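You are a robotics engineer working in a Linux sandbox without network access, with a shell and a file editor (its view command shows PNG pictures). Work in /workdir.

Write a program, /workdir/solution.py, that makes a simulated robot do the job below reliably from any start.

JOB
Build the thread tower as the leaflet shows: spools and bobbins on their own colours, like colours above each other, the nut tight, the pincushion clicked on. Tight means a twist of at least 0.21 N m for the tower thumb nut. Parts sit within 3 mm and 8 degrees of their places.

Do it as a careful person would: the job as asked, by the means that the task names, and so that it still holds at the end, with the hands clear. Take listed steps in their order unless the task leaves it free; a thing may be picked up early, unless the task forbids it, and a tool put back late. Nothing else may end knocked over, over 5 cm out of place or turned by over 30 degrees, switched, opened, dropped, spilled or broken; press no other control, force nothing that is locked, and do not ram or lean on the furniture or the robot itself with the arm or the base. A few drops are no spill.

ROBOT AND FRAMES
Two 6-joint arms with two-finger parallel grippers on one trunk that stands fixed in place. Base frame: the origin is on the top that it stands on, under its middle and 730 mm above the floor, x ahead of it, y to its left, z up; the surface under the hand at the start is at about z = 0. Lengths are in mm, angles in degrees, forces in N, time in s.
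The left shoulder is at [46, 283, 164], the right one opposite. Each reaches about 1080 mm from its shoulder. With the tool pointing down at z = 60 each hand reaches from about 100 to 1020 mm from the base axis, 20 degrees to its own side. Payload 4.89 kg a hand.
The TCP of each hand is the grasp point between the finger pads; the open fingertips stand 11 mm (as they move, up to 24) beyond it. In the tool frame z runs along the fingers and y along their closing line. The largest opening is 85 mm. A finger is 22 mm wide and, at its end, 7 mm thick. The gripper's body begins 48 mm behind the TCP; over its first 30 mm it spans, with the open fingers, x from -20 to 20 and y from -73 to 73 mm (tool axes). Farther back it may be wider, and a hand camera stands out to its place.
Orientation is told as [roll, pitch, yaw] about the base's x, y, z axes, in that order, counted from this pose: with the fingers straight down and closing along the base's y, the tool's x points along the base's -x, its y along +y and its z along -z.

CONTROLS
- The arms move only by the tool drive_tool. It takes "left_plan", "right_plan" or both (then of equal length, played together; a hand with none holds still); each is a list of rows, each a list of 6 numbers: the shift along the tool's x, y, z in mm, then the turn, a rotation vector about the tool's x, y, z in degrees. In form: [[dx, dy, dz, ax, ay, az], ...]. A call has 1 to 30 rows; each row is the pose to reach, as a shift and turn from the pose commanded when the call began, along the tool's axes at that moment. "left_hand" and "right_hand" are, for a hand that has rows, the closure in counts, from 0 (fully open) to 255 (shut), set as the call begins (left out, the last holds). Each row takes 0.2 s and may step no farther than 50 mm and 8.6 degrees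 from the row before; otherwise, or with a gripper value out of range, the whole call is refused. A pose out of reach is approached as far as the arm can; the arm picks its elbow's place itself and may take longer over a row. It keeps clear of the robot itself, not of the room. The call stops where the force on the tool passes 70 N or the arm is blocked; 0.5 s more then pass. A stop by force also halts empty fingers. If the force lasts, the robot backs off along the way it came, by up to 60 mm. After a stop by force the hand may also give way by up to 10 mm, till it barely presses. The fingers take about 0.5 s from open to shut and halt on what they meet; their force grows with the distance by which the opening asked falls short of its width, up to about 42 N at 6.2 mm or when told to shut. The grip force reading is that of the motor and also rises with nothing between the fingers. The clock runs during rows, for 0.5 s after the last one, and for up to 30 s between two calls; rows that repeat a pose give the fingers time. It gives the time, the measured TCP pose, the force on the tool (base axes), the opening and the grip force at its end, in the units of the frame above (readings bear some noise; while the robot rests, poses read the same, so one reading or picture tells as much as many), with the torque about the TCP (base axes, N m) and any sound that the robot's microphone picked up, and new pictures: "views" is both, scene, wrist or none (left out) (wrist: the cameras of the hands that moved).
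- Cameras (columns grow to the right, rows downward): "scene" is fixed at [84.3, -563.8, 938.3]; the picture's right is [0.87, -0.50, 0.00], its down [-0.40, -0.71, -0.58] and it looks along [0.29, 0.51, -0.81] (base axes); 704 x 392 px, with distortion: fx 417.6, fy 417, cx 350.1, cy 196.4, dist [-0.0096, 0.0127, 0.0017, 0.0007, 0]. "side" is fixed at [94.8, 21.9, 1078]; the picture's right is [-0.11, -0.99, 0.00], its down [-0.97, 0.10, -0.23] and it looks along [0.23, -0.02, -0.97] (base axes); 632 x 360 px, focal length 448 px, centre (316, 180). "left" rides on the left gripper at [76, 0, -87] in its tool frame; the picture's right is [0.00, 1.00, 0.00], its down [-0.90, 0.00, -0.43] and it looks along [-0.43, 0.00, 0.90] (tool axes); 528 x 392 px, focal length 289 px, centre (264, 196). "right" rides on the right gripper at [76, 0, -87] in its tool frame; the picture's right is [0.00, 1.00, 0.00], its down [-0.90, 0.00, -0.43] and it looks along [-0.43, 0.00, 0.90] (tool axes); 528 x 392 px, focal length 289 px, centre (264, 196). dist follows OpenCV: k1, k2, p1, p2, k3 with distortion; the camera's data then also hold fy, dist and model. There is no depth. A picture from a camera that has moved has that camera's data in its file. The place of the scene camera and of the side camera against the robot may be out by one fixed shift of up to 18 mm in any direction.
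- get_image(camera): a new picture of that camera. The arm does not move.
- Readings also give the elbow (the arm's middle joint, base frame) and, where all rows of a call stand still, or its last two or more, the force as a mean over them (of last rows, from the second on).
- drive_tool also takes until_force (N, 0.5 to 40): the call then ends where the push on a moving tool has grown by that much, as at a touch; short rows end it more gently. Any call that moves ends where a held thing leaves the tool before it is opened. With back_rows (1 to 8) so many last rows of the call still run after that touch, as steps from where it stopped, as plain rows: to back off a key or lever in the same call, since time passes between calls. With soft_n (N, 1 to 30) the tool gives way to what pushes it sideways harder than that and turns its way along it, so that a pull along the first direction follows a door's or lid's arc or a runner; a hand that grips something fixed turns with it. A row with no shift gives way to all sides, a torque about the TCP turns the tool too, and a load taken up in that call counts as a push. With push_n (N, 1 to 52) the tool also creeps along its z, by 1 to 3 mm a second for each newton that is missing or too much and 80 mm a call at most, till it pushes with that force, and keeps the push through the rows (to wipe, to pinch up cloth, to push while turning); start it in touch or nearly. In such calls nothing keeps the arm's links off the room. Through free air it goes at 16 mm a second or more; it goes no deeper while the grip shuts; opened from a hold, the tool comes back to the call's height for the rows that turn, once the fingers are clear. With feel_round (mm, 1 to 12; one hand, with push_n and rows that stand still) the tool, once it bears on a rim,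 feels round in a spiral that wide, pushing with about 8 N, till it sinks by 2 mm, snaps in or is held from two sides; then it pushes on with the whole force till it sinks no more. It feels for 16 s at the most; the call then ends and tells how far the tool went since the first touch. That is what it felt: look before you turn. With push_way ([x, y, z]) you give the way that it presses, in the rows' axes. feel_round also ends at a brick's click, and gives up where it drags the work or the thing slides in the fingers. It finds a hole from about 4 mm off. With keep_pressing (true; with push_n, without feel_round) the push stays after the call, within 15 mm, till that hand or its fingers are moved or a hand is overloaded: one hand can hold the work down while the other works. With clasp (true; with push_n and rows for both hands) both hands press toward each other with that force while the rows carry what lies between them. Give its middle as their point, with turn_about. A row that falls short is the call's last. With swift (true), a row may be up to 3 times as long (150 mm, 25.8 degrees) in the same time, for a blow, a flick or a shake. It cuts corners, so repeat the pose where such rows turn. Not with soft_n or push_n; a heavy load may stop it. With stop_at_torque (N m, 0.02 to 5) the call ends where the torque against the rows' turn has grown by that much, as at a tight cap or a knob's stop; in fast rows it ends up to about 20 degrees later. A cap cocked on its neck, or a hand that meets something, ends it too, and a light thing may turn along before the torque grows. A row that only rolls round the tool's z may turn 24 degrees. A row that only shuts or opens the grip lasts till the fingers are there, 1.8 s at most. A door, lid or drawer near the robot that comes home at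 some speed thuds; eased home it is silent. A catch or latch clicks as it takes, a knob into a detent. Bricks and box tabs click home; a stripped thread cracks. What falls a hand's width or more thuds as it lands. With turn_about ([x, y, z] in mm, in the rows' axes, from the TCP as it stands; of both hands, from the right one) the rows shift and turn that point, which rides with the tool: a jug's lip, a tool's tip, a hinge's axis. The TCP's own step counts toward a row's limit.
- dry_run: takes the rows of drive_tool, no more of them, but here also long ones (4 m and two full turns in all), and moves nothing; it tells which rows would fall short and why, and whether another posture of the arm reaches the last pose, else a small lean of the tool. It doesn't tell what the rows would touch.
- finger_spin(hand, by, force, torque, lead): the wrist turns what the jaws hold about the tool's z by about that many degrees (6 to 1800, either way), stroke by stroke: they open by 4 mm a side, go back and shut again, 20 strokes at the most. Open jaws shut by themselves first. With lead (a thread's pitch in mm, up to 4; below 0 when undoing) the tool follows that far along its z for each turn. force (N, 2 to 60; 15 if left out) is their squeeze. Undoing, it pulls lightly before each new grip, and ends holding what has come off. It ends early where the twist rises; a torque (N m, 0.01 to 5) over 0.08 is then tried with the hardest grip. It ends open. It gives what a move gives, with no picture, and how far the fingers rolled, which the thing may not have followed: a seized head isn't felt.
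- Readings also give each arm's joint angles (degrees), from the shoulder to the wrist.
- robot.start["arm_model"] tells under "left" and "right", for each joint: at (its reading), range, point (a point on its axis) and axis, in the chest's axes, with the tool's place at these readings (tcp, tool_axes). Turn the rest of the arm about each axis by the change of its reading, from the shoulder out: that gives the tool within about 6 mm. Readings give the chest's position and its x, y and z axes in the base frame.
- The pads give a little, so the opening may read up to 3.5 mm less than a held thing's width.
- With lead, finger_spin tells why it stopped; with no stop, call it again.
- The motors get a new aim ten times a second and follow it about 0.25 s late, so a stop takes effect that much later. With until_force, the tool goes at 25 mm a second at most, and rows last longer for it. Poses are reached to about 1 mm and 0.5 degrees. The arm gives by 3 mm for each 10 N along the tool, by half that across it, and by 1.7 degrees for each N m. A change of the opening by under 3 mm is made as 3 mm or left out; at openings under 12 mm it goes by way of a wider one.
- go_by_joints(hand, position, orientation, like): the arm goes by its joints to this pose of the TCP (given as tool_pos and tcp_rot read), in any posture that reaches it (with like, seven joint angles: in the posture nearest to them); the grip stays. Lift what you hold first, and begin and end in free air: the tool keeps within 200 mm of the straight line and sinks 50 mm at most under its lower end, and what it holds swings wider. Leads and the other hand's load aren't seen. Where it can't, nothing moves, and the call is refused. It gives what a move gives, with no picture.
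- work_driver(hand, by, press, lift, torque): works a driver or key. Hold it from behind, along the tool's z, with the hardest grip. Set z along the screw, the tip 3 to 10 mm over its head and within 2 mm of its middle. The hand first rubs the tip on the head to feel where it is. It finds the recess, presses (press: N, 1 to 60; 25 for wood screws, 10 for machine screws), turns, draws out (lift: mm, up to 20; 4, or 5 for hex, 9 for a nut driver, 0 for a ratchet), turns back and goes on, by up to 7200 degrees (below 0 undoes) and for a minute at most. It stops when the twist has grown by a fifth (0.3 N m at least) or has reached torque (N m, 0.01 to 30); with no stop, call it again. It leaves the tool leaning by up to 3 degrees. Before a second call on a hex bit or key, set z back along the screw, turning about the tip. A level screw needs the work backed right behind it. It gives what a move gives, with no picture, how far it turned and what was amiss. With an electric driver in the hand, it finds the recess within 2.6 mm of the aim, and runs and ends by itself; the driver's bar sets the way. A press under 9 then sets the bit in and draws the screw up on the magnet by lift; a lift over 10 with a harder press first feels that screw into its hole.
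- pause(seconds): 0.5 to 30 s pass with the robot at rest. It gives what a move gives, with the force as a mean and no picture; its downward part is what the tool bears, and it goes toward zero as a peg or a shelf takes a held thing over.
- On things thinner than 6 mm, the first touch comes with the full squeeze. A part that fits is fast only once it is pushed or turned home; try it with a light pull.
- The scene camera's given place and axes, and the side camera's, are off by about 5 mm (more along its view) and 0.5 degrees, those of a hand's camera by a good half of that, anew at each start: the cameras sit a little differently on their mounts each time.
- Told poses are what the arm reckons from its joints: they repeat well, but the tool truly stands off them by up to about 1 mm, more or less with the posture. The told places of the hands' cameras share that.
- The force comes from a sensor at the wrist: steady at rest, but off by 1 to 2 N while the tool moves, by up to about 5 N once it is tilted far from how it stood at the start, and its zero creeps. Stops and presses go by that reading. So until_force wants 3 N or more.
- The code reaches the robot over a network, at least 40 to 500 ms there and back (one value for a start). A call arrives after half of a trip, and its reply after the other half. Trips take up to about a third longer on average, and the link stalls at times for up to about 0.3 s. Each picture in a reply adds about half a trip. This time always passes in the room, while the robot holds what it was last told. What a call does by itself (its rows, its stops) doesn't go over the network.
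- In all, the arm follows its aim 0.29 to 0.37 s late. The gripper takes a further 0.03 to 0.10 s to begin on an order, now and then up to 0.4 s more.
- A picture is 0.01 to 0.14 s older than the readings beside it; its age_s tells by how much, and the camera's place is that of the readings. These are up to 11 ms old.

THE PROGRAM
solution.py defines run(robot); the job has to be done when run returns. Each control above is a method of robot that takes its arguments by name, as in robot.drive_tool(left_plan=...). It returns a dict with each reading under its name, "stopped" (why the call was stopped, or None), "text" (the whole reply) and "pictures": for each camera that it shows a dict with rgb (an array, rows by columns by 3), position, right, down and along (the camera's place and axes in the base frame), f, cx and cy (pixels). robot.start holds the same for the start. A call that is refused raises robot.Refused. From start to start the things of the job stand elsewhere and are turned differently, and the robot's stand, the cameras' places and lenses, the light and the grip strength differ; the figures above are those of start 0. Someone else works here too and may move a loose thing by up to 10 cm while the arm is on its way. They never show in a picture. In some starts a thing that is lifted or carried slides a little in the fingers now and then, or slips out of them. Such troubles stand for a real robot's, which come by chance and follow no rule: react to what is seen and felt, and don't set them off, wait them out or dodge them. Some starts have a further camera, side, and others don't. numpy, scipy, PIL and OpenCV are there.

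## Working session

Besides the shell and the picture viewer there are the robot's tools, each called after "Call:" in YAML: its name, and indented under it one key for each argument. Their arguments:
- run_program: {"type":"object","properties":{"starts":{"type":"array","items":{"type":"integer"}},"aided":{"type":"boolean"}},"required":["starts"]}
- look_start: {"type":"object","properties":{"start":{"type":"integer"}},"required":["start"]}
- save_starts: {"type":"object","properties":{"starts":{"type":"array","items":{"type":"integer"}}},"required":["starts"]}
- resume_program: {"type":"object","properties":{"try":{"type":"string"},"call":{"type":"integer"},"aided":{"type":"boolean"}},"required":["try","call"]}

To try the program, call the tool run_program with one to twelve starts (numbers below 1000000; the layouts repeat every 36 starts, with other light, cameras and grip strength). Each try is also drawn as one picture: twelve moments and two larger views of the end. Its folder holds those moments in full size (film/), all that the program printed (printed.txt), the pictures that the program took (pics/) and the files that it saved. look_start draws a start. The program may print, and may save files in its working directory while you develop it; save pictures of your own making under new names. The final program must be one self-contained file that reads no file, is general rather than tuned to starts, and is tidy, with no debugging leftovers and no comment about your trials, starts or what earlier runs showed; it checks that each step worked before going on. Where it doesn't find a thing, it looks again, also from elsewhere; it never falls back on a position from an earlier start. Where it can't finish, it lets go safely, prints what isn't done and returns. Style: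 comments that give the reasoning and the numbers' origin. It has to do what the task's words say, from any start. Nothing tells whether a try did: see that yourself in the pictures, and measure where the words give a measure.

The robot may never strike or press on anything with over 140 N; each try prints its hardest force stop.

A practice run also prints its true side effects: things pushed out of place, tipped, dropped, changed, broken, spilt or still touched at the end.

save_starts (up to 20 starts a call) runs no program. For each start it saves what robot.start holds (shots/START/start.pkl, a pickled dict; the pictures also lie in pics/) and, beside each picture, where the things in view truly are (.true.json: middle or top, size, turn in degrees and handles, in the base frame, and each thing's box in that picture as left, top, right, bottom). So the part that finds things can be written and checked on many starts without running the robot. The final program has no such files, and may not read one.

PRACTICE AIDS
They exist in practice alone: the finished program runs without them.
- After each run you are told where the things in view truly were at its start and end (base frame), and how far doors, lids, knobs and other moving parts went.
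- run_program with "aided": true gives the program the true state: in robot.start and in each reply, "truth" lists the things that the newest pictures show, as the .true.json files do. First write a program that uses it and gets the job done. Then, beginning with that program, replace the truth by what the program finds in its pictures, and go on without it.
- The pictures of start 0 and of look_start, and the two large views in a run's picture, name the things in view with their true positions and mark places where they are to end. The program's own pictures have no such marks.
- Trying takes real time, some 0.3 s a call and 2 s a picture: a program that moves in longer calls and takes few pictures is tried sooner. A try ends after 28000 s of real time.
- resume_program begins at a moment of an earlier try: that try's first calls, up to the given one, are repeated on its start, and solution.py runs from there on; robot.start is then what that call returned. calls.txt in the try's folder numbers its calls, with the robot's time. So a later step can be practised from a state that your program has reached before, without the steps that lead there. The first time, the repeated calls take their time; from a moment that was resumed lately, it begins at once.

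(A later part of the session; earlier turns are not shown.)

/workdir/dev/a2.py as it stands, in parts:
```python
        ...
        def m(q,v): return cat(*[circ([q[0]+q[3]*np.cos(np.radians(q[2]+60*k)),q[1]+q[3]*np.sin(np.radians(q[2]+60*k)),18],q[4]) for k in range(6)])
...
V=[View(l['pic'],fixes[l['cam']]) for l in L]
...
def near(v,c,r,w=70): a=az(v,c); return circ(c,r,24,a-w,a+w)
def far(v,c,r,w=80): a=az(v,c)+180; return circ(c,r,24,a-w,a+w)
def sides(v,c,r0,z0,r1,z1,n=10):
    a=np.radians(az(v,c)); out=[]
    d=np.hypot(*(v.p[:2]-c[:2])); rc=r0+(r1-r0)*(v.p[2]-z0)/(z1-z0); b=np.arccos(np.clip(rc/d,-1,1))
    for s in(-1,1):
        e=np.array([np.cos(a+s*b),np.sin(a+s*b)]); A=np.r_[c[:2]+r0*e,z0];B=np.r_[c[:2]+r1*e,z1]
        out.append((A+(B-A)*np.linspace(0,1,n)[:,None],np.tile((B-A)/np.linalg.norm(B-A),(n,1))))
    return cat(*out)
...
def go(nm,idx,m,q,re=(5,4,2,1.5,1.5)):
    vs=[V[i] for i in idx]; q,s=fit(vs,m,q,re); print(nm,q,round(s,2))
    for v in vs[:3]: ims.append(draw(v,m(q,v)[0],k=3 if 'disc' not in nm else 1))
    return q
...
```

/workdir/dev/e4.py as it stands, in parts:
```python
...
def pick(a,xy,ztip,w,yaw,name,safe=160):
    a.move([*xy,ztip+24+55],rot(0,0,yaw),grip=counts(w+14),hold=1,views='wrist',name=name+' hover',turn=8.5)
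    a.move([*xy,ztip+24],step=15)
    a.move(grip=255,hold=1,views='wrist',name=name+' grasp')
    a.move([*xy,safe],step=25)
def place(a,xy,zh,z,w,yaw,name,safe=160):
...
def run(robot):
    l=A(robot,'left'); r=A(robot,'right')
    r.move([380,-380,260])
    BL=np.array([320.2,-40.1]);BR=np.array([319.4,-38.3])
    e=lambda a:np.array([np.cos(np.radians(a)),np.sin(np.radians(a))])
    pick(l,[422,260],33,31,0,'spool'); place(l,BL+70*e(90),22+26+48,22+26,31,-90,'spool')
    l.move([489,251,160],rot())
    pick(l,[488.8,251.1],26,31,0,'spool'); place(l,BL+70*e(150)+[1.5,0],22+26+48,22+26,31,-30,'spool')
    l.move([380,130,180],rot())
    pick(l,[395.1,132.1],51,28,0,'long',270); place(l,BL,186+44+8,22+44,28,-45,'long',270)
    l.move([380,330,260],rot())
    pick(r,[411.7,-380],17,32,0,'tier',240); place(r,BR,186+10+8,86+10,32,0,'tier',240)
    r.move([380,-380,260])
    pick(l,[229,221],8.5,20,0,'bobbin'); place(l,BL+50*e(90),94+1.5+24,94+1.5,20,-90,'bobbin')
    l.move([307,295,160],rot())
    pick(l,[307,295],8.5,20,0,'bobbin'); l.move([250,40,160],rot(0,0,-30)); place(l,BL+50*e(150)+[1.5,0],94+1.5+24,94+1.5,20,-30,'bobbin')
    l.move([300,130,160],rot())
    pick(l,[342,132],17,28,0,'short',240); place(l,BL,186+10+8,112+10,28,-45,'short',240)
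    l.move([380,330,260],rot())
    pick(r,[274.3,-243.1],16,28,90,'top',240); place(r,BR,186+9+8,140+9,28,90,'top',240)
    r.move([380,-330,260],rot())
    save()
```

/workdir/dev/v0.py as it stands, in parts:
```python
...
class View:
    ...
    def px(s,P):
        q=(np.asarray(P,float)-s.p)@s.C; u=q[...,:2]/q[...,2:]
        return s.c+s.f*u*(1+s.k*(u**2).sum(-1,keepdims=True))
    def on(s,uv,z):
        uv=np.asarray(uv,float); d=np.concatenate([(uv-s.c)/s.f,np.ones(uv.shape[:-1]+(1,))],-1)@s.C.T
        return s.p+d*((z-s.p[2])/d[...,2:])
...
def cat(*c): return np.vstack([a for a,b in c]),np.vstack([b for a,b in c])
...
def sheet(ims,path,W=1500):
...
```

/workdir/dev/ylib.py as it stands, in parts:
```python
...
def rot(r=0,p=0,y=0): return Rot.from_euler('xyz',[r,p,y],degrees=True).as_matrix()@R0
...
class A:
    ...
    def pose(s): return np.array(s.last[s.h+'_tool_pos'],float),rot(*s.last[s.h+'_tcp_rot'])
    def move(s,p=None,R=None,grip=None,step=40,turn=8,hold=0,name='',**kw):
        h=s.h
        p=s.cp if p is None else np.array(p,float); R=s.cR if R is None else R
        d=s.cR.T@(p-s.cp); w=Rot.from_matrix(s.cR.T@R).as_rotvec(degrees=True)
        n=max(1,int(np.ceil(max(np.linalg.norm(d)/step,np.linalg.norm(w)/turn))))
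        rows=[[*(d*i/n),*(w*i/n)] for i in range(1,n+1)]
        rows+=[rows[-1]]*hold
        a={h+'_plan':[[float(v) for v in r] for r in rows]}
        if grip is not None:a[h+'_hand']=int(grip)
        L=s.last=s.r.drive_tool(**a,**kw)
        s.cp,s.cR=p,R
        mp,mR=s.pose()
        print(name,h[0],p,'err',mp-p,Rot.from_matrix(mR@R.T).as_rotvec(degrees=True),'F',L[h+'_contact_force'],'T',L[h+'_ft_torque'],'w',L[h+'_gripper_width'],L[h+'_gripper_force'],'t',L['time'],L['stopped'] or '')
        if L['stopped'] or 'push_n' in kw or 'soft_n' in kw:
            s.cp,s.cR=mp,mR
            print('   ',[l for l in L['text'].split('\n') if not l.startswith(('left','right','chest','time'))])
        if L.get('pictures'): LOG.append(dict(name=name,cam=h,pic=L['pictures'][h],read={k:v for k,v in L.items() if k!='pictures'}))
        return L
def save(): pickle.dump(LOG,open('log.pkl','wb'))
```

Call:
run_program:
  starts: [0]
  aided: true

```text
start 0: the program crashed; ended at 66 s after 30 calls; force stops 0; side effects: tt long is still touched; picture: runs/005_start0/film.png
truly, at the start (base frame, mm): thread tower base middle [320.0, -40.0, 93.0], turned -90.0 degrees; wooden spool middle [432.0, 312.0, 30.0], turned 177.0 degrees; matching bobbin middle [361.0, 239.0, 13.0], turned 133.0 degrees; wooden spool middle [358.0, 326.0, 30.0], turned -90.0 degrees; matching bobbin middle [295.0, 226.0, 13.0], turned -179.0 degrees; wooden spool middle [400.0, 186.0, 30.0], turned -31.0 degrees; matching bobbin middle [238.0, 326.0, 13.0], turned -90.0 degrees; wooden spool middle [261.0, 177.0, 30.0], turned -101.0 degrees; matching bobbin middle [486.0, 170.0, 6.0], turned -153.0 degrees; wooden spool middle [422.0, 260.0, 30.0], turned -90.0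 degrees; matching bobbin middle [229.0, 221.0, 13.0], turned -171.0 degrees; wooden spool middle [489.0, 251.0, 23.0], turned -58.0 degrees; matching bobbin middle [307.0, 295.0, 13.0], turned -56.0 degrees; long column middle [395.0, 132.0, 39.0], turned -3.0 degrees; short column middle [342.0, 132.0, 21.0], turned -90.0 degrees; bobbin tier middle [412.0, -382.0, 20.0], turned -90.0 degrees
truly, at the end (base frame, mm): thread tower base middle [320.0, -40.0, 93.0], turned -90.0 degrees; wooden spool middle [432.0, 312.0, 30.0], turned 177.0 degrees; matching bobbin middle [361.0, 239.0, 13.0], turned 133.0 degrees; wooden spool middle [358.0, 326.0, 30.0], turned -90.0 degrees; matching bobbin middle [295.0, 226.0, 13.0], turned -179.0 degrees; wooden spool middle [400.0, 186.0, 30.0], turned -31.0 degrees; matching bobbin middle [238.0, 326.0, 13.0], turned -90.0 degrees; wooden spool middle [261.0, 177.0, 30.0], turned -101.0 degrees; matching bobbin middle [486.0, 170.0, 6.0], turned -153.0 degrees; wooden spool middle [320.0, 30.0, 45.0], turned 174.0 degrees; matching bobbin middle [229.0, 221.0, 13.0], turned -171.0 degrees; wooden spool middle [260.0, -5.0, 45.0], turned -99.0 degrees; matching bobbin middle [307.0, 295.0, 13.0], turned -56.0 degrees; long column middle [320.0, -40.0, 226.0], turned -47.0 degrees; short column middle [342.0, 132.0, 21.0], turned -90.0 degrees; bobbin tier middle [412.0, -382.0, 20.0], turned -90.0 degrees
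[-0.14 -0.04 -0.  ] F [0.0, 0.5, 0.9] T [-0.06, 0.1, 0.0] w 30.7 37.1 t 48.7 stopped in row 1 (left hand): the force on the tool changed by as much as was asked; the commanded pose now lies on the row's line, as far along as the tool got
    ["stopped in row 1 (left hand): the force on the tool changed by as much as was asked; the commanded pose now lies on the row's line, as far along as the tool got"]
 l [258.6  -3.9  72.4] err [ 0.   0.  -0.1] [-0.05 -0.09 -0.  ] F [0.8, 0.6, 0.4] T [-0.09, 0.1, 0.01] w 45.6 0.1 t 50.1 
spool after l [261.08  -5.1  160.  ] err [-0.18  0.2  -0.1 ] [-0.05 -0.09 -0.  ] F [-0.1, -0.5, -0.1] T [0.06, -0.03, -0.01] w 45.6 0.0 t 51.8 
 l [380. 130. 180.] err [-0.3 -0.5  0.8] [ 0.1  0.1 -0. ] F [-0.3, 0.7, -0.1] T [-0.11, -0.06, -0.01] w 45.6 0.1 t 53.9 
long hover l [395.1 132.1 130. ] err [-0.2 -0.1  0.7] [ 0.  -0.1  0. ] F [-0.3, 0.5, 0.1] T [-0.09, -0.05, 0.01] w 42.5 0.0 t 55.4 
 l [395.1 132.1  75. ] err [ 0.1 -0.2  0.8] [ 0.  -0.1  0. ] F [0.2, 0.3, 0.1] T [-0.04, 0.03, -0.01] w 42.5 0.2 t 57.2 
long grasp l [395.1 132.1  75. ] err [ 0.1 -0.2  0.9] [ 0.1 -0.1  0. ] F [-0.1, 0.0, 0.5] T [0.01, 0.0, 0.0] w 26.4 41.5 t 59.5 
 l [395.1 132.1 270. ] err [-0.5  0.2  0.5] [ 0.  -0.1  0. ] F [0.0, 0.7, -0.2] T [-0.1, 0.01, 0.0] w 26.4 41.0 t 62.1 
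 l [320.2 -40.1 270. ] err [-0.2 -0.6  0.5] [0.28 0.   0.1 ] F [0.4, 0.7, 0.1] T [-0.12, 0.07, -0.01] w 26.4 42.2 t 64.2 
long over l [320.2 -40.1 262. ] err [ 0.1 -0.5  0.4] [0.28 0.   0.1 ] F [0.3, 0.2, 0.5] T [-0.05, 0.05, 0.01] w 26.4 42.0 t 65.6 
Traceback (most recent call last):
  File "solution.py", line 56, in run
    pick(l,[395.1,132.1],51,28,0,'long',270); place(l,BL,186+44+8,22+44,28,-45,'long',270)
                                              ~~~~~^^^^^^^^^^^^^^^^^^^^^^^^^^^^^^^^^^^^^^^
  File "solution.py", line 40, in place
    L=a.move([*xy,z+24-4],step=5,until_force=4,views='wrist',name=name+' down')
  File "solution.py", line 21, in move
    L=s.last=s.r.drive_tool(**a,**kw)
             ~~~~~~~~~~~~~~^^^^^^^^^^
Refused: the rows must be a list of 1 to 30 entries
```

```bash
cd /workdir; grep -v '^ [lr] ' runs/005_start0/printed.txt | grep -v 'hover\|after' | sed 's/the force on the tool changed.*/TOUCH/' | grep -v '^    \["stopped in row [0-9]* ([a-z]* hand): TOUCH' | cut -c1-400
```

```text
spool grasp l [422. 260.  57.] err [-0.4 -0.5  0.3] [ 0.  -0.1  0. ] F [-0.1, -0.3, 1.0] T [0.05, 0.01, -0.01] w 31.9 42.0 t 7.9 
spool over l [320.2  29.9 120. ] err [-0.9 -0.1  0. ] [-0.1  0.1 -0. ] F [0.5, 0.1, 0.3] T [-0.02, 0.07, 0.01] w 31.7 41.6 t 14.4 
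spool down l [320.2  29.9  68. ] err [ 0.  -0.1  3.3] [-0.1  0.1 -0. ] F [0.5, 0.8, 1.3] T [-0.11, 0.09, 0.02] w 31.7 41.9 t 17.8 stopped in row 11 (left hand): TOUCH
spool grasp l [488.8 251.1  50. ] err [-0.2  0.2  1. ] [ 0.1 -0.3 -0.1] F [0.0, 0.7, 0.7] T [-0.1, -0.02, 0.01] w 31.9 41.3 t 29.3 
spool over l [261.08  -5.1  120.  ] err [-0.48 -0.1  -0.2 ] [-0.19 -0.12  0.2 ] F [0.3, 0.3, 0.4] T [-0.05, 0.03, 0.02] w 31.7 40.6 t 35.4 
spool down l [261.08  -5.1   68.  ] err [-0.98  0.3  36.4 ] [-0.14 -0.04  0.2 ] F [-0.1, 0.2, -0.2] T [-0.04, -0.02, 0.0] w 31.7 41.2 t 37.4 stopped in row 6 (left hand): TOUCH
feel l [260.1  -4.8 104.4] err [ -1.5   1.  -32. ] [-0.32 -0.16  0.5 ] F [-1.3, 1.4, -0.1] T [-0.05, 0.09, 0.0] w 30.7 37.6 t 47.3 stopped in row 2 (left hand): it sank and bears again, or is held from two sides; the commanded pose is now the measured one
    ['the left tool went since the first touch: [-1.4, 1.5, -0.8]', 'stopped in row 2 (left hand): it sank and bears again, or is held from two sides; the commanded pose is now the measured one']
spool down2 l [258.6  -3.8  68. ] err [ 0.  -0.1  4.4] [-0.14 -0.04 -0.  ] F [0.0, 0.5, 0.9] T [-0.06, 0.1, 0.0] w 30.7 37.1 t 48.7 stopped in row 1 (left hand): TOUCH
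long grasp l [395.1 132.1  75. ] err [ 0.1 -0.2  0.9] [ 0.1 -0.1  0. ] F [-0.1, 0.0, 0.5] T [0.01, 0.0, 0.0] w 26.4 41.5 t 59.5 
long over l [320.2 -40.1 262. ] err [ 0.1 -0.5  0.4] [0.28 0.   0.1 ] F [0.3, 0.2, 0.5] T [-0.05, 0.05, 0.01] w 26.4 42.0 t 65.6 
Traceback (most recent call last):
  File "solution.py", line 56, in run
    pick(l,[395.1,132.1],51,28,0,'long',270); place(l,BL,186+44+8,22+44,28,-45,'long',270)
                                              ~~~~~^^^^^^^^^^^^^^^^^^^^^^^^^^^^^^^^^^^^^^^
  File "solution.py", line 40, in place
    L=a.move([*xy,z+24-4],step=5,until_force=4,views='wrist',name=name+' down')
  File "solution.py", line 21, in move
    L=s.last=s.r.drive_tool(**a,**kw)
             ~~~~~~~~~~~~~~^^^^^^^^^^
Refused: the rows must be a list of 1 to 30 entries
```

```bash
cd /workdir; sed -i 's/^        n=max(1,int(np.ceil(max(np.linalg.norm(d)\/step,np.linalg.norm(w)\/turn))))/        n=min(30-hold,max(1,int(np.ceil(max(np.linalg.norm(d)\/step,np.linalg.norm(w)\/turn)))))/' dev/ylib.py
python3 - <<'E'
s=open('/workdir/dev/e4.py').read()
a=s.index("    pick(l,[422,260]"); b=s.index("place(l,BL,186+44+8")
s=s[:a]+"    "+s[b:]
s=s.replace("    save()","    save(); print(' '*1500)")
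open('/workdir/dev/e5.py','w').write(s)
E
cat dev/ylib.py dev/e5.py > solution.py
cat > dev/show.sh <<'E'
grep -v '^ [lr] ' $1/printed.txt | grep -v 'hover\|after' | sed 's/the force on the tool changed.*/TOUCH/; s/; the commanded pose.*//' | grep -v '^    \["stopped in row [0-9]* ([a-z]* hand): TOUCH' | cut -c1-400
E
```

```text
(no output)
```

Call:
resume_program:
  try: "005_start0"
  call: 30

```text
refused: call: 1 to 29 in that try
```

```bash
cd /workdir; sh dev/show.sh runs/006*
```

```text
grep: runs/006*/printed.txt: No such file or directory
```

Call:
resume_program:
  try: "005_start0"
  call: 29

```text
start 0: the program ran to its end; ended at 228 s after 70 calls; force stops 0; side effects: none; picture: runs/006_start0/film.png
truly, at the start (base frame, mm): thread tower base middle [320.0, -40.0, 93.0], turned -90.0 degrees; wooden spool middle [432.0, 312.0, 30.0], turned 177.0 degrees; matching bobbin middle [361.0, 239.0, 13.0], turned 133.0 degrees; wooden spool middle [358.0, 326.0, 30.0], turned -90.0 degrees; matching bobbin middle [295.0, 226.0, 13.0], turned -179.0 degrees; wooden spool middle [400.0, 186.0, 30.0], turned -31.0 degrees; matching bobbin middle [238.0, 326.0, 13.0], turned -90.0 degrees; wooden spool middle [261.0, 177.0, 30.0], turned -101.0 degrees; matching bobbin middle [486.0, 170.0, 6.0], turned -153.0 degrees; wooden spool middle [422.0, 260.0, 30.0], turned -90.0 degrees; matching bobbin middle [229.0, 221.0, 13.0], turned -171.0 degrees; wooden spool middle [489.0, 251.0, 23.0], turned -58.0 degrees; matching bobbin middle [307.0, 295.0, 13.0], turned -56.0 degrees; long column middle [395.0, 132.0, 39.0], turned -3.0 degrees; short column middle [342.0, 132.0, 21.0], turned -90.0 degrees; bobbin tier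 middle [412.0, -382.0, 20.0], turned -90.0 degrees
truly, at the end (base frame, mm): thread tower base middle [320.0, -40.0, 93.0], turned -90.0 degrees; wooden spool middle [432.0, 312.0, 30.0], turned 177.0 degrees; matching bobbin middle [361.0, 239.0, 13.0], turned 133.0 degrees; wooden spool middle [358.0, 326.0, 30.0], turned -90.0 degrees; matching bobbin middle [295.0, 226.0, 13.0], turned -179.0 degrees; wooden spool middle [400.0, 186.0, 30.0], turned -31.0 degrees; matching bobbin middle [238.0, 326.0, 13.0], turned -90.0 degrees; wooden spool middle [261.0, 177.0, 30.0], turned -101.0 degrees; matching bobbin middle [486.0, 170.0, 6.0], turned -153.0 degrees; wooden spool middle [320.0, 30.0, 45.0], turned 173.0 degrees; matching bobbin middle [321.0, 10.0, 100.0], turned 81.0 degrees; wooden spool middle [260.0, -5.0, 45.0], turned -100.0 degrees; matching bobbin middle [277.0, -13.0, 100.0], turned -89.0 degrees; long column middle [319.0, -40.0, 54.0], turned -44.0 degrees; short column middle [319.0, -39.0, 126.0], turned -135.0 degrees; bobbin tier middle [320.0, -40.0, 99.0], turned -91.0 degrees
.0, 0.01] w 30.0 42.1 t 216.5 
top over r [319.4 -38.3 227. ] err [-0.1  0.1  0.6] [ 0.   0.1 -0.1] F [0.2, -0.4, -0.4] T [0.05, 0.05, 0.01] w 30.0 42.0 t 217.8 
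top down r [319.4 -38.3 169. ] err [0.2 0.6 3.3] [-0.1  0.1 -0.1] F [-0.1, -0.4, 0.8] T [0.05, 0.03, 0.01] w 30.0 41.5 t 221.4 stopped in row 12 (right hand): the force on the tool changed by as much as was asked; the commanded pose now lies on the row's line, as far along as the tool got
    ["stopped in row 12 (right hand): the force on the tool changed by as much as was asked; the commanded pose now lies on the row's line, as far along as the tool got"]
 r [319.6 -37.7 172.3] err [ 0.   0.  -0.1] [ 0.1 -0.   0. ] F [0.0, -0.4, 0.1] T [0.05, 0.02, 0.01] w 42.7 0.1 t 222.9 
top after r [319.4 -38.3 253. ] err [-0.9 -0.9  0. ] [ 0.1 -0.   0. ] F [0.1, 0.1, -0.4] T [-0.02, 0.03, -0.01] w 42.7 0.0 t 224.6 
 r [ 380. -330.  260.] err [-0.3 -0.8 -0.4] [ 0.2 -0.2  0.2] F [-0.1, 0.6, -0.3] T [-0.08, 0.01, 0.01] w 42.7 0.1 t 228.0
```

```bash
cd /workdir; ls runs; sh dev/show.sh runs/$(ls runs | tail -1)
```

```text
002_start0
003_start0
004_start0
005_start0
006_start0
long over l [320.2 -40.1 262. ] err [-0.1  0.2 -0.2] [-0.35 -0.21  0.1 ] F [0.8, 0.2, -0.1] T [-0.03, 0.09, 0.0] w 26.4 42.0 t 69.3 
long down l [320.2 -40.1  86. ] err [-0.1  0.1 52.2] [-0.49 -0.35  0.2 ] F [-0.3, 0.6, -0.1] T [-0.08, -0.02, 0.0] w 26.4 42.5 t 75.6 stopped in row 23 (left hand): TOUCH
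feel l [320.1 -40.  138.2] err [-0.3  0.1  0. ] [ 0.07  0.07 -0.1 ] F [0.8, -1.0, 0.3] T [0.01, 0.06, 0.01] w 26.4 42.0 t 79.9 stopped in row 2 (left hand): it sank and bears again, or is held from two sides
    ['the left tool went since the first touch: [-0.5, 0.2, 0.0]', 'stopped in row 2 (left hand): it sank and bears again, or is held from two sides
long down2 l [319.8 -39.9  86. ] err [ 0.1  0.  52.2] [0. 0. 0.] F [-1.2, 2.2, 3.0] T [-0.1, -0.02, -0.01] w 26.4 41.5 t 81.2 stopped in row 2 (left hand): TOUCH
feel l [319.9 -39.9 138.2] err [-0.4  1.  -0.2] [-0.07 -0.07 -0.  ] F [0.4, 0.3, 0.4] T [-0.05, 0.06, 0.0] w 26.4 41.6 t 86.0 stopped in row 2 (left hand): it sank and bears again, or is held from two sides
    ['the left tool went since the first touch: [-0.5, 1.3, 0.0]', 'stopped in row 2 (left hand): it sank and bears again, or is held from two sides
long down2 l [319.5 -38.9  86. ] err [-0.1 -0.4 52. ] [0. 0. 0.] F [0.4, 0.6, 0.9] T [-0.04, 0.07, 0.0] w 26.4 41.9 t 87.4 stopped in row 2 (left hand): TOUCH
tier grasp r [ 411.7 -380.    41. ] err [0.5 0.5 0.1] [0.  0.  0.1] F [0.4, -0.1, 0.3] T [0.06, 0.06, -0.01] w 34.1 41.2 t 99.4 
tier over r [319.4 -38.3 228. ] err [0.  0.6 0.2] [-0.   0.1  0.1] F [0.3, -0.5, -0.8] T [0.08, 0.04, 0.01] w 34.1 41.7 t 106.1 
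tier down r [319.4 -38.3 116. ] err [ 0.1 -0.2 21.2] [0.1 0.  0.1] F [-1.0, -0.4, 0.5] T [0.03, -0.02, -0.01] w 34.1 41.9 t 111.1 stopped in row 21 (right hand): TOUCH
feel r [319.5 -38.5 137.2] err [-0.4 -1.3  0. ] [ 0.2 -0.5 -0.5] F [-1.1, -1.8, 2.1] T [0.11, 0.02, -0.02] w 34.1 42.0 t 115.2 stopped in row 2 (right hand): it sank and bears again, or is held from two sides
    ['the right tool went since the first touch: [-0.8, -1.5, 0.0]', 'stopped in row 2 (right hand): it sank and bears again, or is held from two sides
tier down2 r [319.1 -39.8 116. ] err [ 0.3  0.2 21.2] [0. 0. 0.] F [-0.3, -0.5, 0.6] T [0.0, 0.08, 0.01] w 34.1 41.7 t 116.6 stopped in row 3 (right hand): TOUCH
feel r [319.4 -39.6 137.2] err [-0.2 -0.3  0. ] [ 0.2 -0.1  0. ] F [-0.6, 0.7, 1.2] T [0.02, 0.03, -0.03] w 34.1 42.0 t 121.4 stopped in row 2 (right hand): it sank and bears again, or is held from two sides
    ['the right tool went since the first touch: [-0.3, -0.4, 0.0]', 'stopped in row 2 (right hand): it sank and bears again, or is held from two sides
tier down2 r [319.2 -39.9 116. ] err [ 0.   0.  21.2] [-0.  -0.1  0. ] F [-0.4, -0.1, 1.3] T [-0.05, 0.05, 0.01] w 34.1 41.8 t 122.8 stopped in row 3 (right hand): TOUCH
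bobbin grasp l [229.  221.   32.5] err [ 0.3  0.1 -0.1] [-0.1 -0.1 -0.1] F [0.6, 0.0, 0.5] T [0.0, 0.07, 0.01] w 19.9 42.3 t 134.6 
bobbin over l [320.2   9.9 143.5] err [-0.3  0.2  0.1] [-0.1 -0.4  0. ] F [0.6, 0.1, 0.4] T [-0.03, 0.08, 0.0] w 20.4 41.5 t 141.3 
bobbin down l [320.2   9.9 115.5] err [-0.1 -0.3  3.3] [-0.1 -0.4  0. ] F [-0.2, 1.0, 1.7] T [-0.16, -0.03, 0.01] w 20.4 41.6 t 143.8 stopped in row 6 (left hand): TOUCH
bobbin grasp l [307.  295.   32.5] err [-0.3  1.2  0.1] [ 0.1  0.4 -0.2] F [0.2, 0.1, 0.8] T [-0.01, 0.02, 0.0] w 20.4 41.6 t 155.1 
bobbin over l [278.4 -15.1 143.5] err [-0.9  0.5 -0.5] [ 0.06  0.31 -0.1 ] F [-0.1, -0.2, 0.4] T [0.02, -0.01, 0.01] w 20.4 41.6 t 162.5 
bobbin down l [278.4 -15.1 115.5] err [-0.7  0.2 18. ] [ 0.06  0.31 -0.1 ] F [-0.2, 0.6, 0.5] T [-0.1, -0.03, 0.01] w 20.4 41.6 t 164.2 stopped in row 4 (left hand): TOUCH
feel l [277.7 -14.9 133.5] err [ -1.5   0.4 -15.1] [-0.15 -0.26  0.  ] F [-0.7, 0.7, 1.2] T [-0.07, -0.08, 0.01] w 20.4 41.9 t 167.7 stopped in row 2 (left hand): it sank and bears again, or is held from two sides
    ['the left tool went since the first touch: [-0.2, -0.2, -12.7]', 'stopped in row 2 (left hand): it sank and bears again, or is held from two sides
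bobbin down2 l [276.2 -14.5 115.5] err [ 0.  -0.1  2.9] [0. 0. 0.] F [-0.5, 0.4, 1.4] T [-0.06, -0.1, 0.01] w 20.4 41.1 t 169.1 stopped in row 1 (left hand): TOUCH
short grasp l [342. 132.  41.] err [0.2 0.1 0. ] [ 0.1  0.1 -0.1] F [0.2, -0.1, 0.6] T [0.0, 0.02, 0.01] w 27.6 42.1 t 178.8 
short over l [320.2 -40.1 228. ] err [0.1 0.2 0.2] [ 0.21 -0.07 -0.  ] F [0.0, -0.2, 0.3] T [0.01, -0.01, -0.01] w 27.6 41.8 t 184.9 
short down l [320.2 -40.1 142. ] err [-0.3  0.2 45.7] [ 0.21 -0.07 -0.  ] F [-0.4, 0.5, -0.1] T [-0.08, -0.02, 0.0] w 27.6 41.7 t 187.9 stopped in row 11 (left hand): TOUCH
feel l [319.9 -39.9 187.7] err [ -0.8   0.4 -42.1] [-0.5  -0.49 -0.4 ] F [0.6, 0.2, 1.5] T [-0.06, 0.01, 0.0] w 27.6 41.4 t 197.5 stopped in row 2 (left hand): it sank and bears again, or is held from two sides
    ['the left tool went since the first touch: [-0.9, 0.9, -0.6]', 'stopped in row 2 (left hand): it sank and bears again, or is held from two sides
short down2 l [319.1 -39.5 142. ] err [ 0.1 -0.1  3.6] [ 0.    0.14 -0.  ] F [0.3, 0.2, 1.4] T [-0.03, 0.03, 0.01] w 27.6 41.6 t 198.9 stopped in row 1 (left hand): TOUCH
top grasp r [ 274.3 -243.1   40. ] err [-0.1  0.3 -0.2] [ 0.   0.1 -0.1] F [0.3, -0.3, 0.5] T [0.04, 0.01, 0.01] w 30.0 41.5 t 211.8 
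top over r [319.4 -38.3 227. ] err [-0.1  0.1  0.6] [ 0.   0.1 -0.1] F [0.2, -0.4, -0.4] T [0.05, 0.05, 0.01] w 30.0 42.0 t 217.8 
top down r [319.4 -38.3 169. ] err [0.2 0.6 3.3] [-0.1  0.1 -0.1] F [-0.1, -0.4, 0.8] T [0.05, 0.03, 0.01] w 30.0 41.5 t 221.4 stopped in row 12 (right hand): TOUCH
                                                                                                                                                                                                                                                                                                                                                                                                                
```

```bash
cd /workdir; cat > dev/mont.py <<'E'
import pickle,cv2,numpy as np,sys,re
def mont(L,path='/workdir/tmp/a.png',n=4,k=0.8):
    g=[]
    for l in L:
        im=np.ascontiguousarray(l['pic']['rgb'][::-1,::-1,::-1]); im=cv2.resize(im,None,fx=k,fy=k,interpolation=cv2.INTER_AREA if k<1 else cv2.INTER_CUBIC)
        cv2.putText(im,l['name'],(5,15),0,.5,(0,255,255),1); g.append(im)
    while len(g)%n:g.append(g[0]*0)
    cv2.imwrite(path,np.vstack([np.hstack(g[j:j+n]) for j in range(0,len(g),n)]))
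if __name__=='__main__':
    L=[l for f in sys.argv[2:] for l in pickle.load(open(f+'/log.pkl','rb')) if re.search(sys.argv[1],l['name'])]
    mont(L)
E
python3 dev/mont.py ' over|grasp' runs/005* runs/006*
```

```text
Traceback (most recent call last):
  File "/workdir/dev/mont.py", line 10, in <module>
    L=[l for f in sys.argv[2:] for l in pickle.load(open(f+'/log.pkl','rb')) if re.search(sys.argv[1],l['name'])]
                                                    ~~~~^^^^^^^^^^^^^^^^^^^
FileNotFoundError: [Errno 2] No such file or directory: 'runs/005_start0/log.pkl'
```

View /workdir/tmp/a.png

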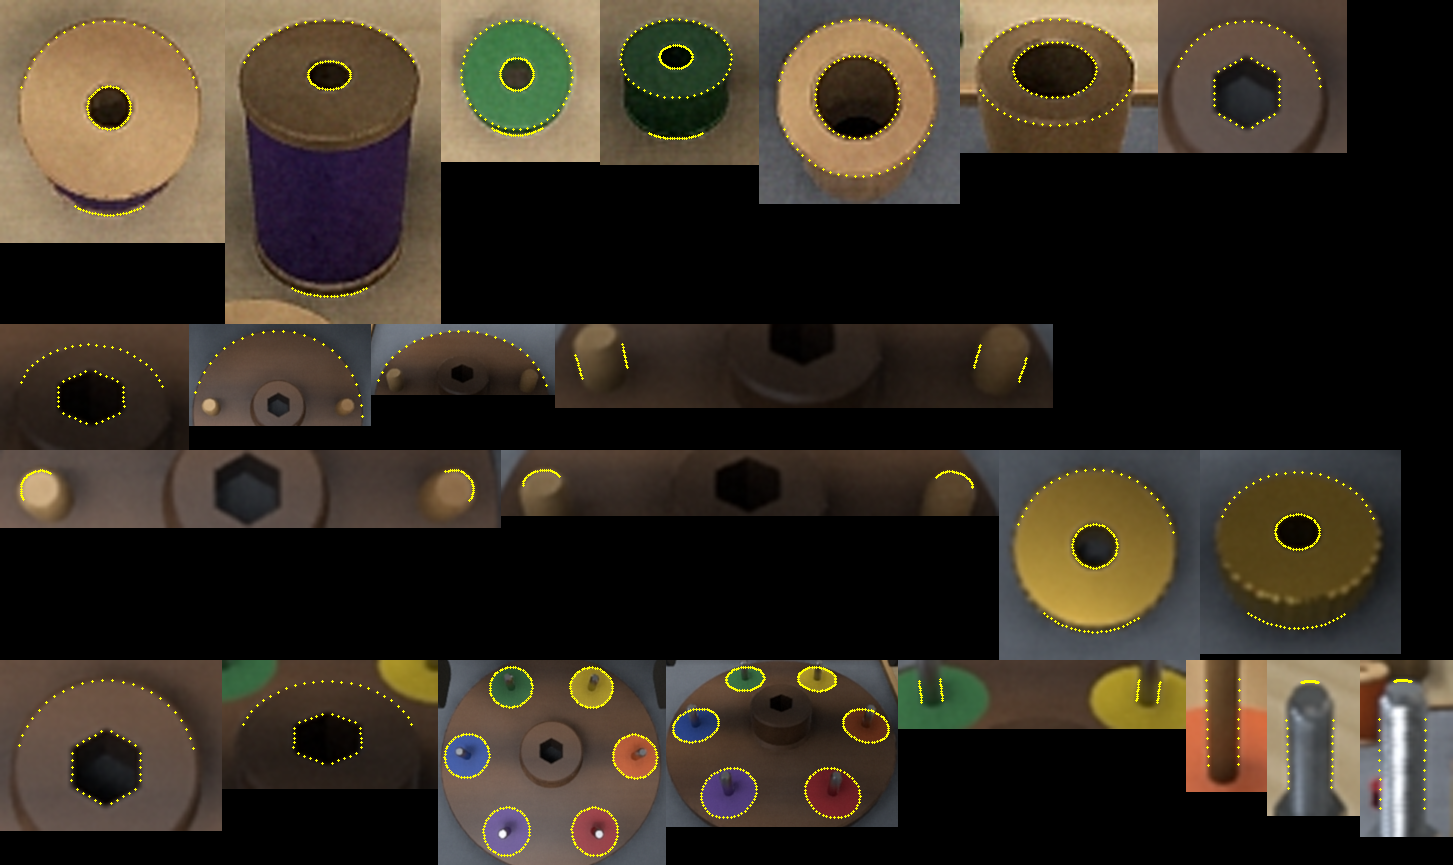

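```bash
cd /workdir; python3 dev/mont.py ' over|(top|tier) (after|grasp)|short hover|long down$' runs/006*; tail -2 runs/006*/calls.txt
```

```text
98 224.6 s drive_tool
99 228.0 s drive_tool
```

View /workdir/tmp/a.png

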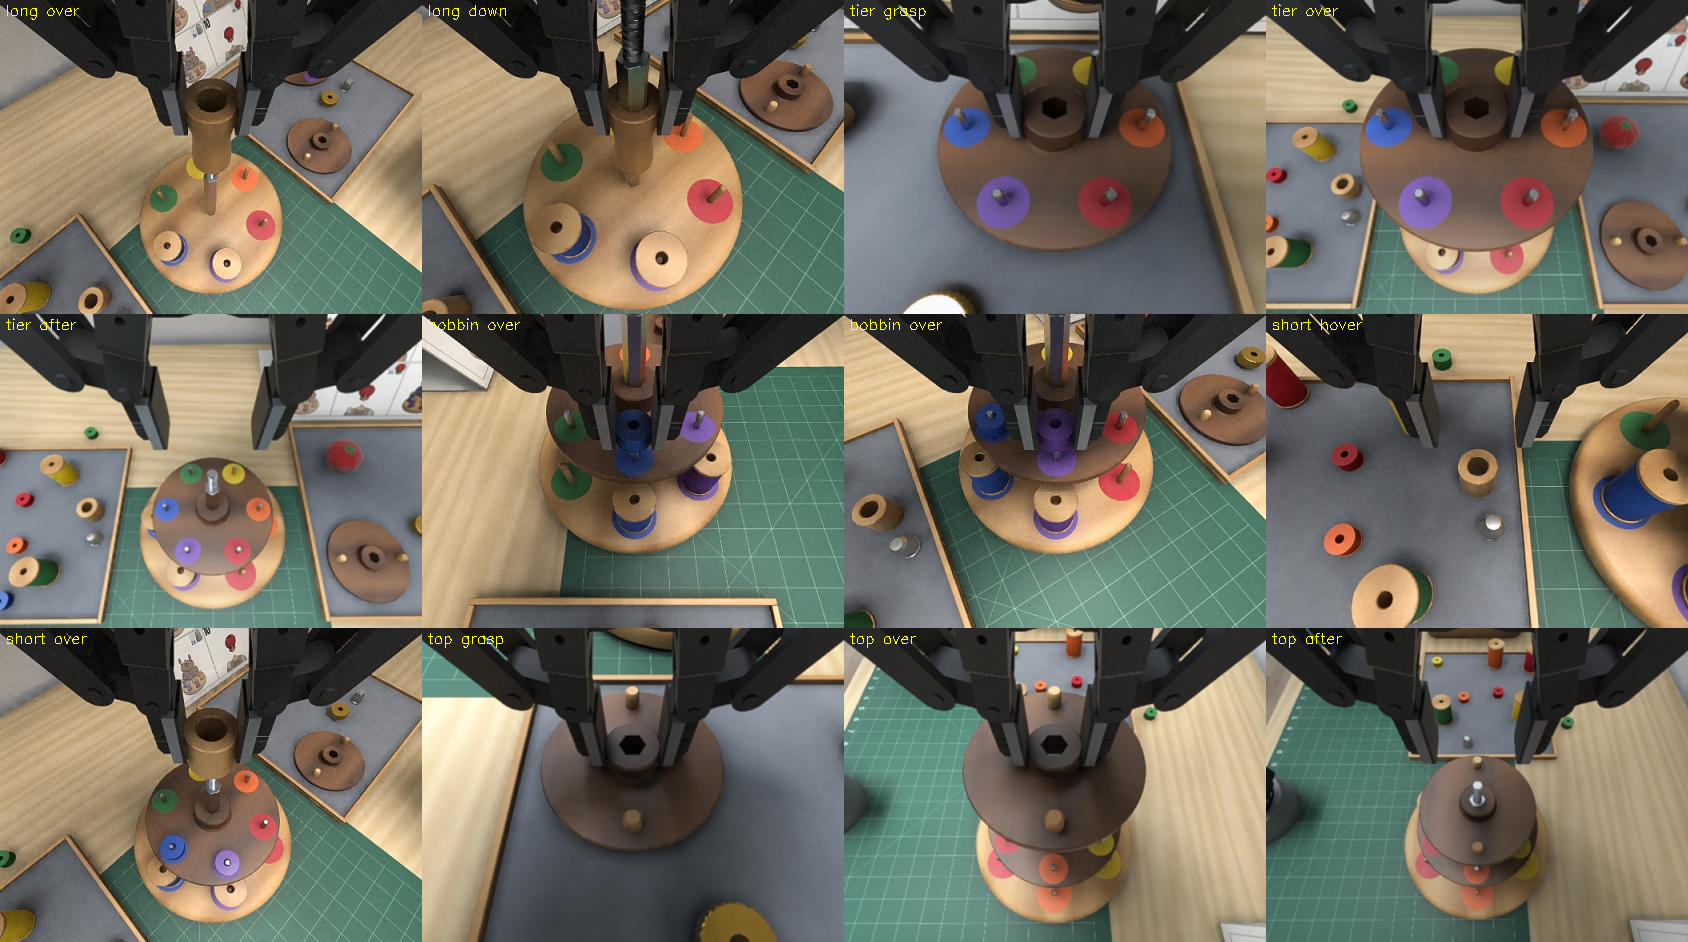

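```bash
cd /workdir/dev; cat > a3.py <<'E'
from a2 import *
p=V[16].on([263.5-(1185-1008-168)/2.4,195.5-(495-336-168)/2.4],8)
q=go('thimble x y r0 zb r1 r2',[16,17],lambda q,v:cat(near(v,[q[0],q[1],q[3]],q[2],80),*([sides(v,q[:2],q[4],11,q[5],24),far(v,[q[0],q[1],q[6]],5,30)] if v is V[17] else [])),[*p[:2],9.5,7.5,8.5,7,28],(3,2,1.5))
p=V[20].on([263.5-(840-672-168)/2.4,195.5-(818-672-168)/2.4],58)
def tri(obs):
    return least_squares(lambda P:np.concatenate([v.px(P)-uv for v,uv in obs]),[400,-240,50]).x
def star(v):
    f=v.rgb.astype(float); m=(f[...,1]>f[...,0]+5)&(f[...,1]>f[...,2]+8); m[:150]=0;m[250:]=0;m[:,:230]=0;m[:,300:]=0
    return np.argwhere(m).mean(0)[::-1]
P=tri([(V[i],star(V[i])) for i in(20,21)]);print('star',P)
def ell(v,c,a,b,n=60,cut=True):
    S=np.array([a,a,b]);e=(v.p-c)/S;d=np.linalg.norm(e);e/=d
    u=np.cross(e,[0,0,1.]);u/=np.linalg.norm(u);w=np.cross(u,e)
    t=np.radians(np.linspace(-40,220,n))[:,None]
    return c+S*(e/d+np.sqrt(1-1/d**2)*(np.cos(t)*u+np.sin(t)*w)),S*(-np.sin(t)*u+np.cos(t)*w)/a
q=go('cushion x y z a b',[20,21],lambda q,v:ell(v,q[:3],q[3],q[4]),[P[0],P[1],P[2]-17,24,17])
go('foot r',[21],lambda s,v:near(v,[q[0],q[1],7],s[0],45),[14])
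sheet(ims,'../tmp/a.png')
E
python3 a3.py
```

```text
right [  0.2    2.74   2.48   0.    -0.22   0.06 319.38 -38.3   21.44 -90.04]
left [  0.03   1.39   3.9   -0.23   0.08   0.09 320.23 -40.1   23.08 -90.07]
thimble x y r0 zb r1 r2 [ 310.81 -384.18    9.7     6.42    8.35    7.02   26.02] 0.88
star [ 419.41 -238.04   50.9 ]
cushion x y z a b [ 419.43 -238.     33.98   25.8    18.44] 0.58
foot r [15.69] 1.0
```

View /workdir/tmp/a.png

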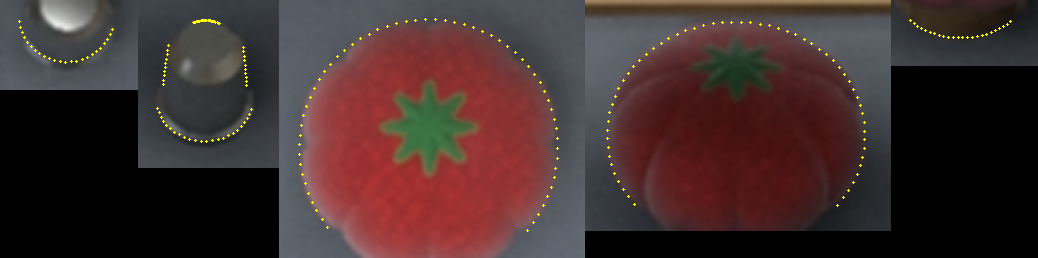

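```bash
cd /workdir; python3 - <<'E'
s=open('/workdir/dev/e4.py').read()
s=s[:s.index("def run")]
s+='''
def spin(a,**kw):
    L=a.last=a.r.finger_spin(hand=a.h,**kw); a.cp,a.cR=a.pose(); h=a.h
    print('spin',kw,L['time'],L[h+'_tool_pos'],L[h+'_tcp_rot'],L[h+'_contact_force'],L[h+'_ft_torque'],L[h+'_gripper_width'],[l for l in L['text'].split('\\n') if not l.startswith(('left_','right_','chest','time'))],[k for k in L if not k.startswith(('left_','right_','chest','time'))])
    return L
BL=np.array([320.2,-40.1]);BR=np.array([319.4,-38.3])
e=lambda a:np.array([np.cos(np.radians(a)),np.sin(np.radians(a))])
'''
open('/workdir/dev/zlib.py','w').write(s)
E
mv dev/zlib.py dev/elib.py
cat > dev/e6.py <<'E'
def run(robot):
    l=A(robot,'left'); r=A(robot,'right')
    l.move([320,90,190],rot(0,-55,-90),grip=0)
    pick(r,[314.4,-332.2],9.5,29,0,'nut',240)
    r.move([*BR,240],rot(0,0,90))
    r.move([*BR,186+2.5+24+6],hold=1,views='wrist',name='nut over')
    l.move(views='wrist',name='side')
    r.move([*BR,158+2.5+24-4],step=3,until_force=4,views='wrist',name='nut down')
    l.move(views='wrist',name='side')
    r.move(hold=1,push_n=6,name='push')
    spin(r,by=360,lead=1.25)
    l.move(views='wrist',name='side')
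    spin(r,by=1800,lead=1.25)
    l.move(views='wrist',name='side')
    r.move(views='wrist',name='nut')
    save(); print(' '*1500)
E
cat dev/ylib.py dev/elib.py dev/e6.py > solution.py
```

```text
(no output)
```

Call:
resume_program:
  try: "006_start0"
  call: 99

```text
start 0: the program ran to its end; ended at 341 s after 16 calls; force stops 0; side effects: none; picture: runs/007_start0/film.png
truly, at the start (base frame, mm): thread tower base middle [320.0, -40.0, 93.0], turned -90.0 degrees; wooden spool middle [432.0, 312.0, 30.0], turned 177.0 degrees; matching bobbin middle [361.0, 239.0, 13.0], turned 133.0 degrees; wooden spool middle [358.0, 326.0, 30.0], turned -90.0 degrees; matching bobbin middle [295.0, 226.0, 13.0], turned -179.0 degrees; wooden spool middle [400.0, 186.0, 30.0], turned -31.0 degrees; matching bobbin middle [238.0, 326.0, 13.0], turned -90.0 degrees; wooden spool middle [261.0, 177.0, 30.0], turned -101.0 degrees; matching bobbin middle [486.0, 170.0, 6.0], turned -153.0 degrees; wooden spool middle [422.0, 260.0, 30.0], turned -90.0 degrees; matching bobbin middle [229.0, 221.0, 13.0], turned -171.0 degrees; wooden spool middle [489.0, 251.0, 23.0], turned -58.0 degrees; matching bobbin middle [307.0, 295.0, 13.0], turned -56.0 degrees; long column middle [395.0, 132.0, 39.0], turned -3.0 degrees; short column middle [342.0, 132.0, 21.0], turned -90.0 degrees; bobbin tier middle [412.0, -382.0, 20.0], turned -90.0 degrees
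truly, at the end (base frame, mm): thread tower base middle [319.0, -40.0, 93.0], turned -90.0 degrees; matching bobbin middle [361.0, 239.0, 13.0], turned 133.0 degrees; wooden spool middle [358.0, 326.0, 30.0], turned -90.0 degrees; matching bobbin middle [295.0, 226.0, 13.0], turned -179.0 degrees; wooden spool middle [400.0, 186.0, 30.0], turned -31.0 degrees; matching bobbin middle [238.0, 326.0, 13.0], turned -90.0 degrees; wooden spool middle [261.0, 177.0, 30.0], turned -101.0 degrees; wooden spool middle [320.0, 29.0, 45.0], turned 173.0 degrees; matching bobbin middle [321.0, 10.0, 100.0], turned 96.0 degrees; wooden spool middle [260.0, -5.0, 45.0], turned -100.0 degrees; matching bobbin middle [277.0, -15.0, 100.0], turned -87.0 degrees; long column middle [319.0, -40.0, 54.0], turned -45.0 degrees; short column middle [319.0, -40.0, 126.0], turned -136.0 degrees; bobbin tier middle [320.0, -40.0, 99.0], turned -91.0 degrees; thimble tier middle [320.0, -40.0, 150.0], turned -90.0 degrees; steel thimble middle [304.0, 122.0, 18.0], turned -61.0 degrees
8] F [-0.7, 2.2, 0.2] T [-0.18, -0.12, 0.14] w 85.2 0.0 t 250.9 
push r [318.9 -39.1 192.1] err [0. 0. 0.] [0. 0. 0.] F [-1.2, -0.6, 5.4] T [-0.05, -0.01, 0.01] w 28.8 41.4 t 252.5 
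    []
spin {'by': 360, 'lead': 1.25} 273.6 [319.2, -39.4, 191.1] [-0.6, -0.4, -89.7] [-0.5, -0.2, -0.4] [0.02, -0.06, 0.01] 43.9 ['fingers rolled: 360.0', 'strokes: 3'] ['stopped', 'text', 'fingers rolled', 'strokes', 'pictures']
side l [320.  90. 190.] err [-0.3  0.7  0. ] [ 0.    0.06 -0.08] F [-0.8, 2.3, 0.3] T [-0.18, -0.13, 0.15] w 85.2 0.0 t 274.7 
spin {'by': 1800, 'lead': 1.25} 338.1 [319.2, -40.0, 187.9] [-0.5, 0.4, -109.5] [0.2, 0.1, -0.3] [0.0, 0.04, 0.0] 43.9 ['fingers rolled: 920.0', 'strokes: 6'] ['stopped', 'text', 'fingers rolled', 'strokes', 'pictures']
side l [320.  90. 190.] err [-0.3  0.7  0. ] [ 0.    0.06 -0.08] F [-0.9, 2.4, 0.4] T [-0.18, -0.14, 0.17] w 85.2 0.1 t 339.3 
nut r [319.2 -40.  187.9] err [0. 0. 0.] [0. 0. 0.] F [0.1, 0.1, -0.1] T [-0.01, 0.01, 0.0] w 43.9 0.0 t 340.5
```

```bash
cd /workdir; R=runs/$(ls runs | tail -1); sh dev/show.sh $R; python3 dev/mont.py 'side|over|down|nut$|grasp' $R
```

```text
nut grasp r [ 314.4 -332.2   33.5] err [ 0.5 -1.7 -0.4] [-0.3 -0.1 -0. ] F [-0.4, -0.3, 0.8] T [0.0, -0.04, 0.01] w 28.8 41.4 t 238.0 
nut over r [319.4 -38.3 218.5] err [-0.9 -0.6 -2.4] [-0.3  0.1 -0.1] F [0.5, 0.0, -0.4] T [0.01, 0.08, 0.01] w 28.8 41.5 t 245.5 
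side l [320.  90. 190.] err [-0.3  0.8  0. ] [ 0.    0.06 -0.08] F [-0.9, 2.3, 0.3] T [-0.19, -0.14, 0.16] w 85.2 0.2 t 246.8 
nut down r [319.4 -38.3 180.5] err [-0.5 -0.8 11.6] [-0.3  0.1 -0.1] F [-0.3, 0.2, 1.0] T [-0.04, -0.07, 0.01] w 28.8 41.5 t 249.7 stopped in row 11 (right hand): TOUCH
side l [320.  90. 190.] err [-0.3  0.7  0. ] [ 0.    0.06 -0.08] F [-0.7, 2.2, 0.2] T [-0.18, -0.12, 0.14] w 85.2 0.0 t 250.9 
push r [318.9 -39.1 192.1] err [0. 0. 0.] [0. 0. 0.] F [-1.2, -0.6, 5.4] T [-0.05, -0.01, 0.01] w 28.8 41.4 t 252.5 
    []
spin {'by': 360, 'lead': 1.25} 273.6 [319.2, -39.4, 191.1] [-0.6, -0.4, -89.7] [-0.5, -0.2, -0.4] [0.02, -0.06, 0.01] 43.9 ['fingers rolled: 360.0', 'strokes: 3'] ['stopped', 'text', 'fingers rolled', 'strokes', 'pictures']
side l [320.  90. 190.] err [-0.3  0.7  0. ] [ 0.    0.06 -0.08] F [-0.8, 2.3, 0.3] T [-0.18, -0.13, 0.15] w 85.2 0.0 t 274.7 
spin {'by': 1800, 'lead': 1.25} 338.1 [319.2, -40.0, 187.9] [-0.5, 0.4, -109.5] [0.2, 0.1, -0.3] [0.0, 0.04, 0.0] 43.9 ['fingers rolled: 920.0', 'strokes: 6'] ['stopped', 'text', 'fingers rolled', 'strokes', 'pictures']
side l [320.  90. 190.] err [-0.3  0.7  0. ] [ 0.    0.06 -0.08] F [-0.9, 2.4, 0.4] T [-0.18, -0.14, 0.17] w 85.2 0.1 t 339.3 
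nut r [319.2 -40.  187.9] err [0. 0. 0.] [0. 0. 0.] F [0.1, 0.1, -0.1] T [-0.01, 0.01, 0.0] w 43.9 0.0 t 340.5 
                                                                                                                                                                                                                                                                                                                                                                                                                
```

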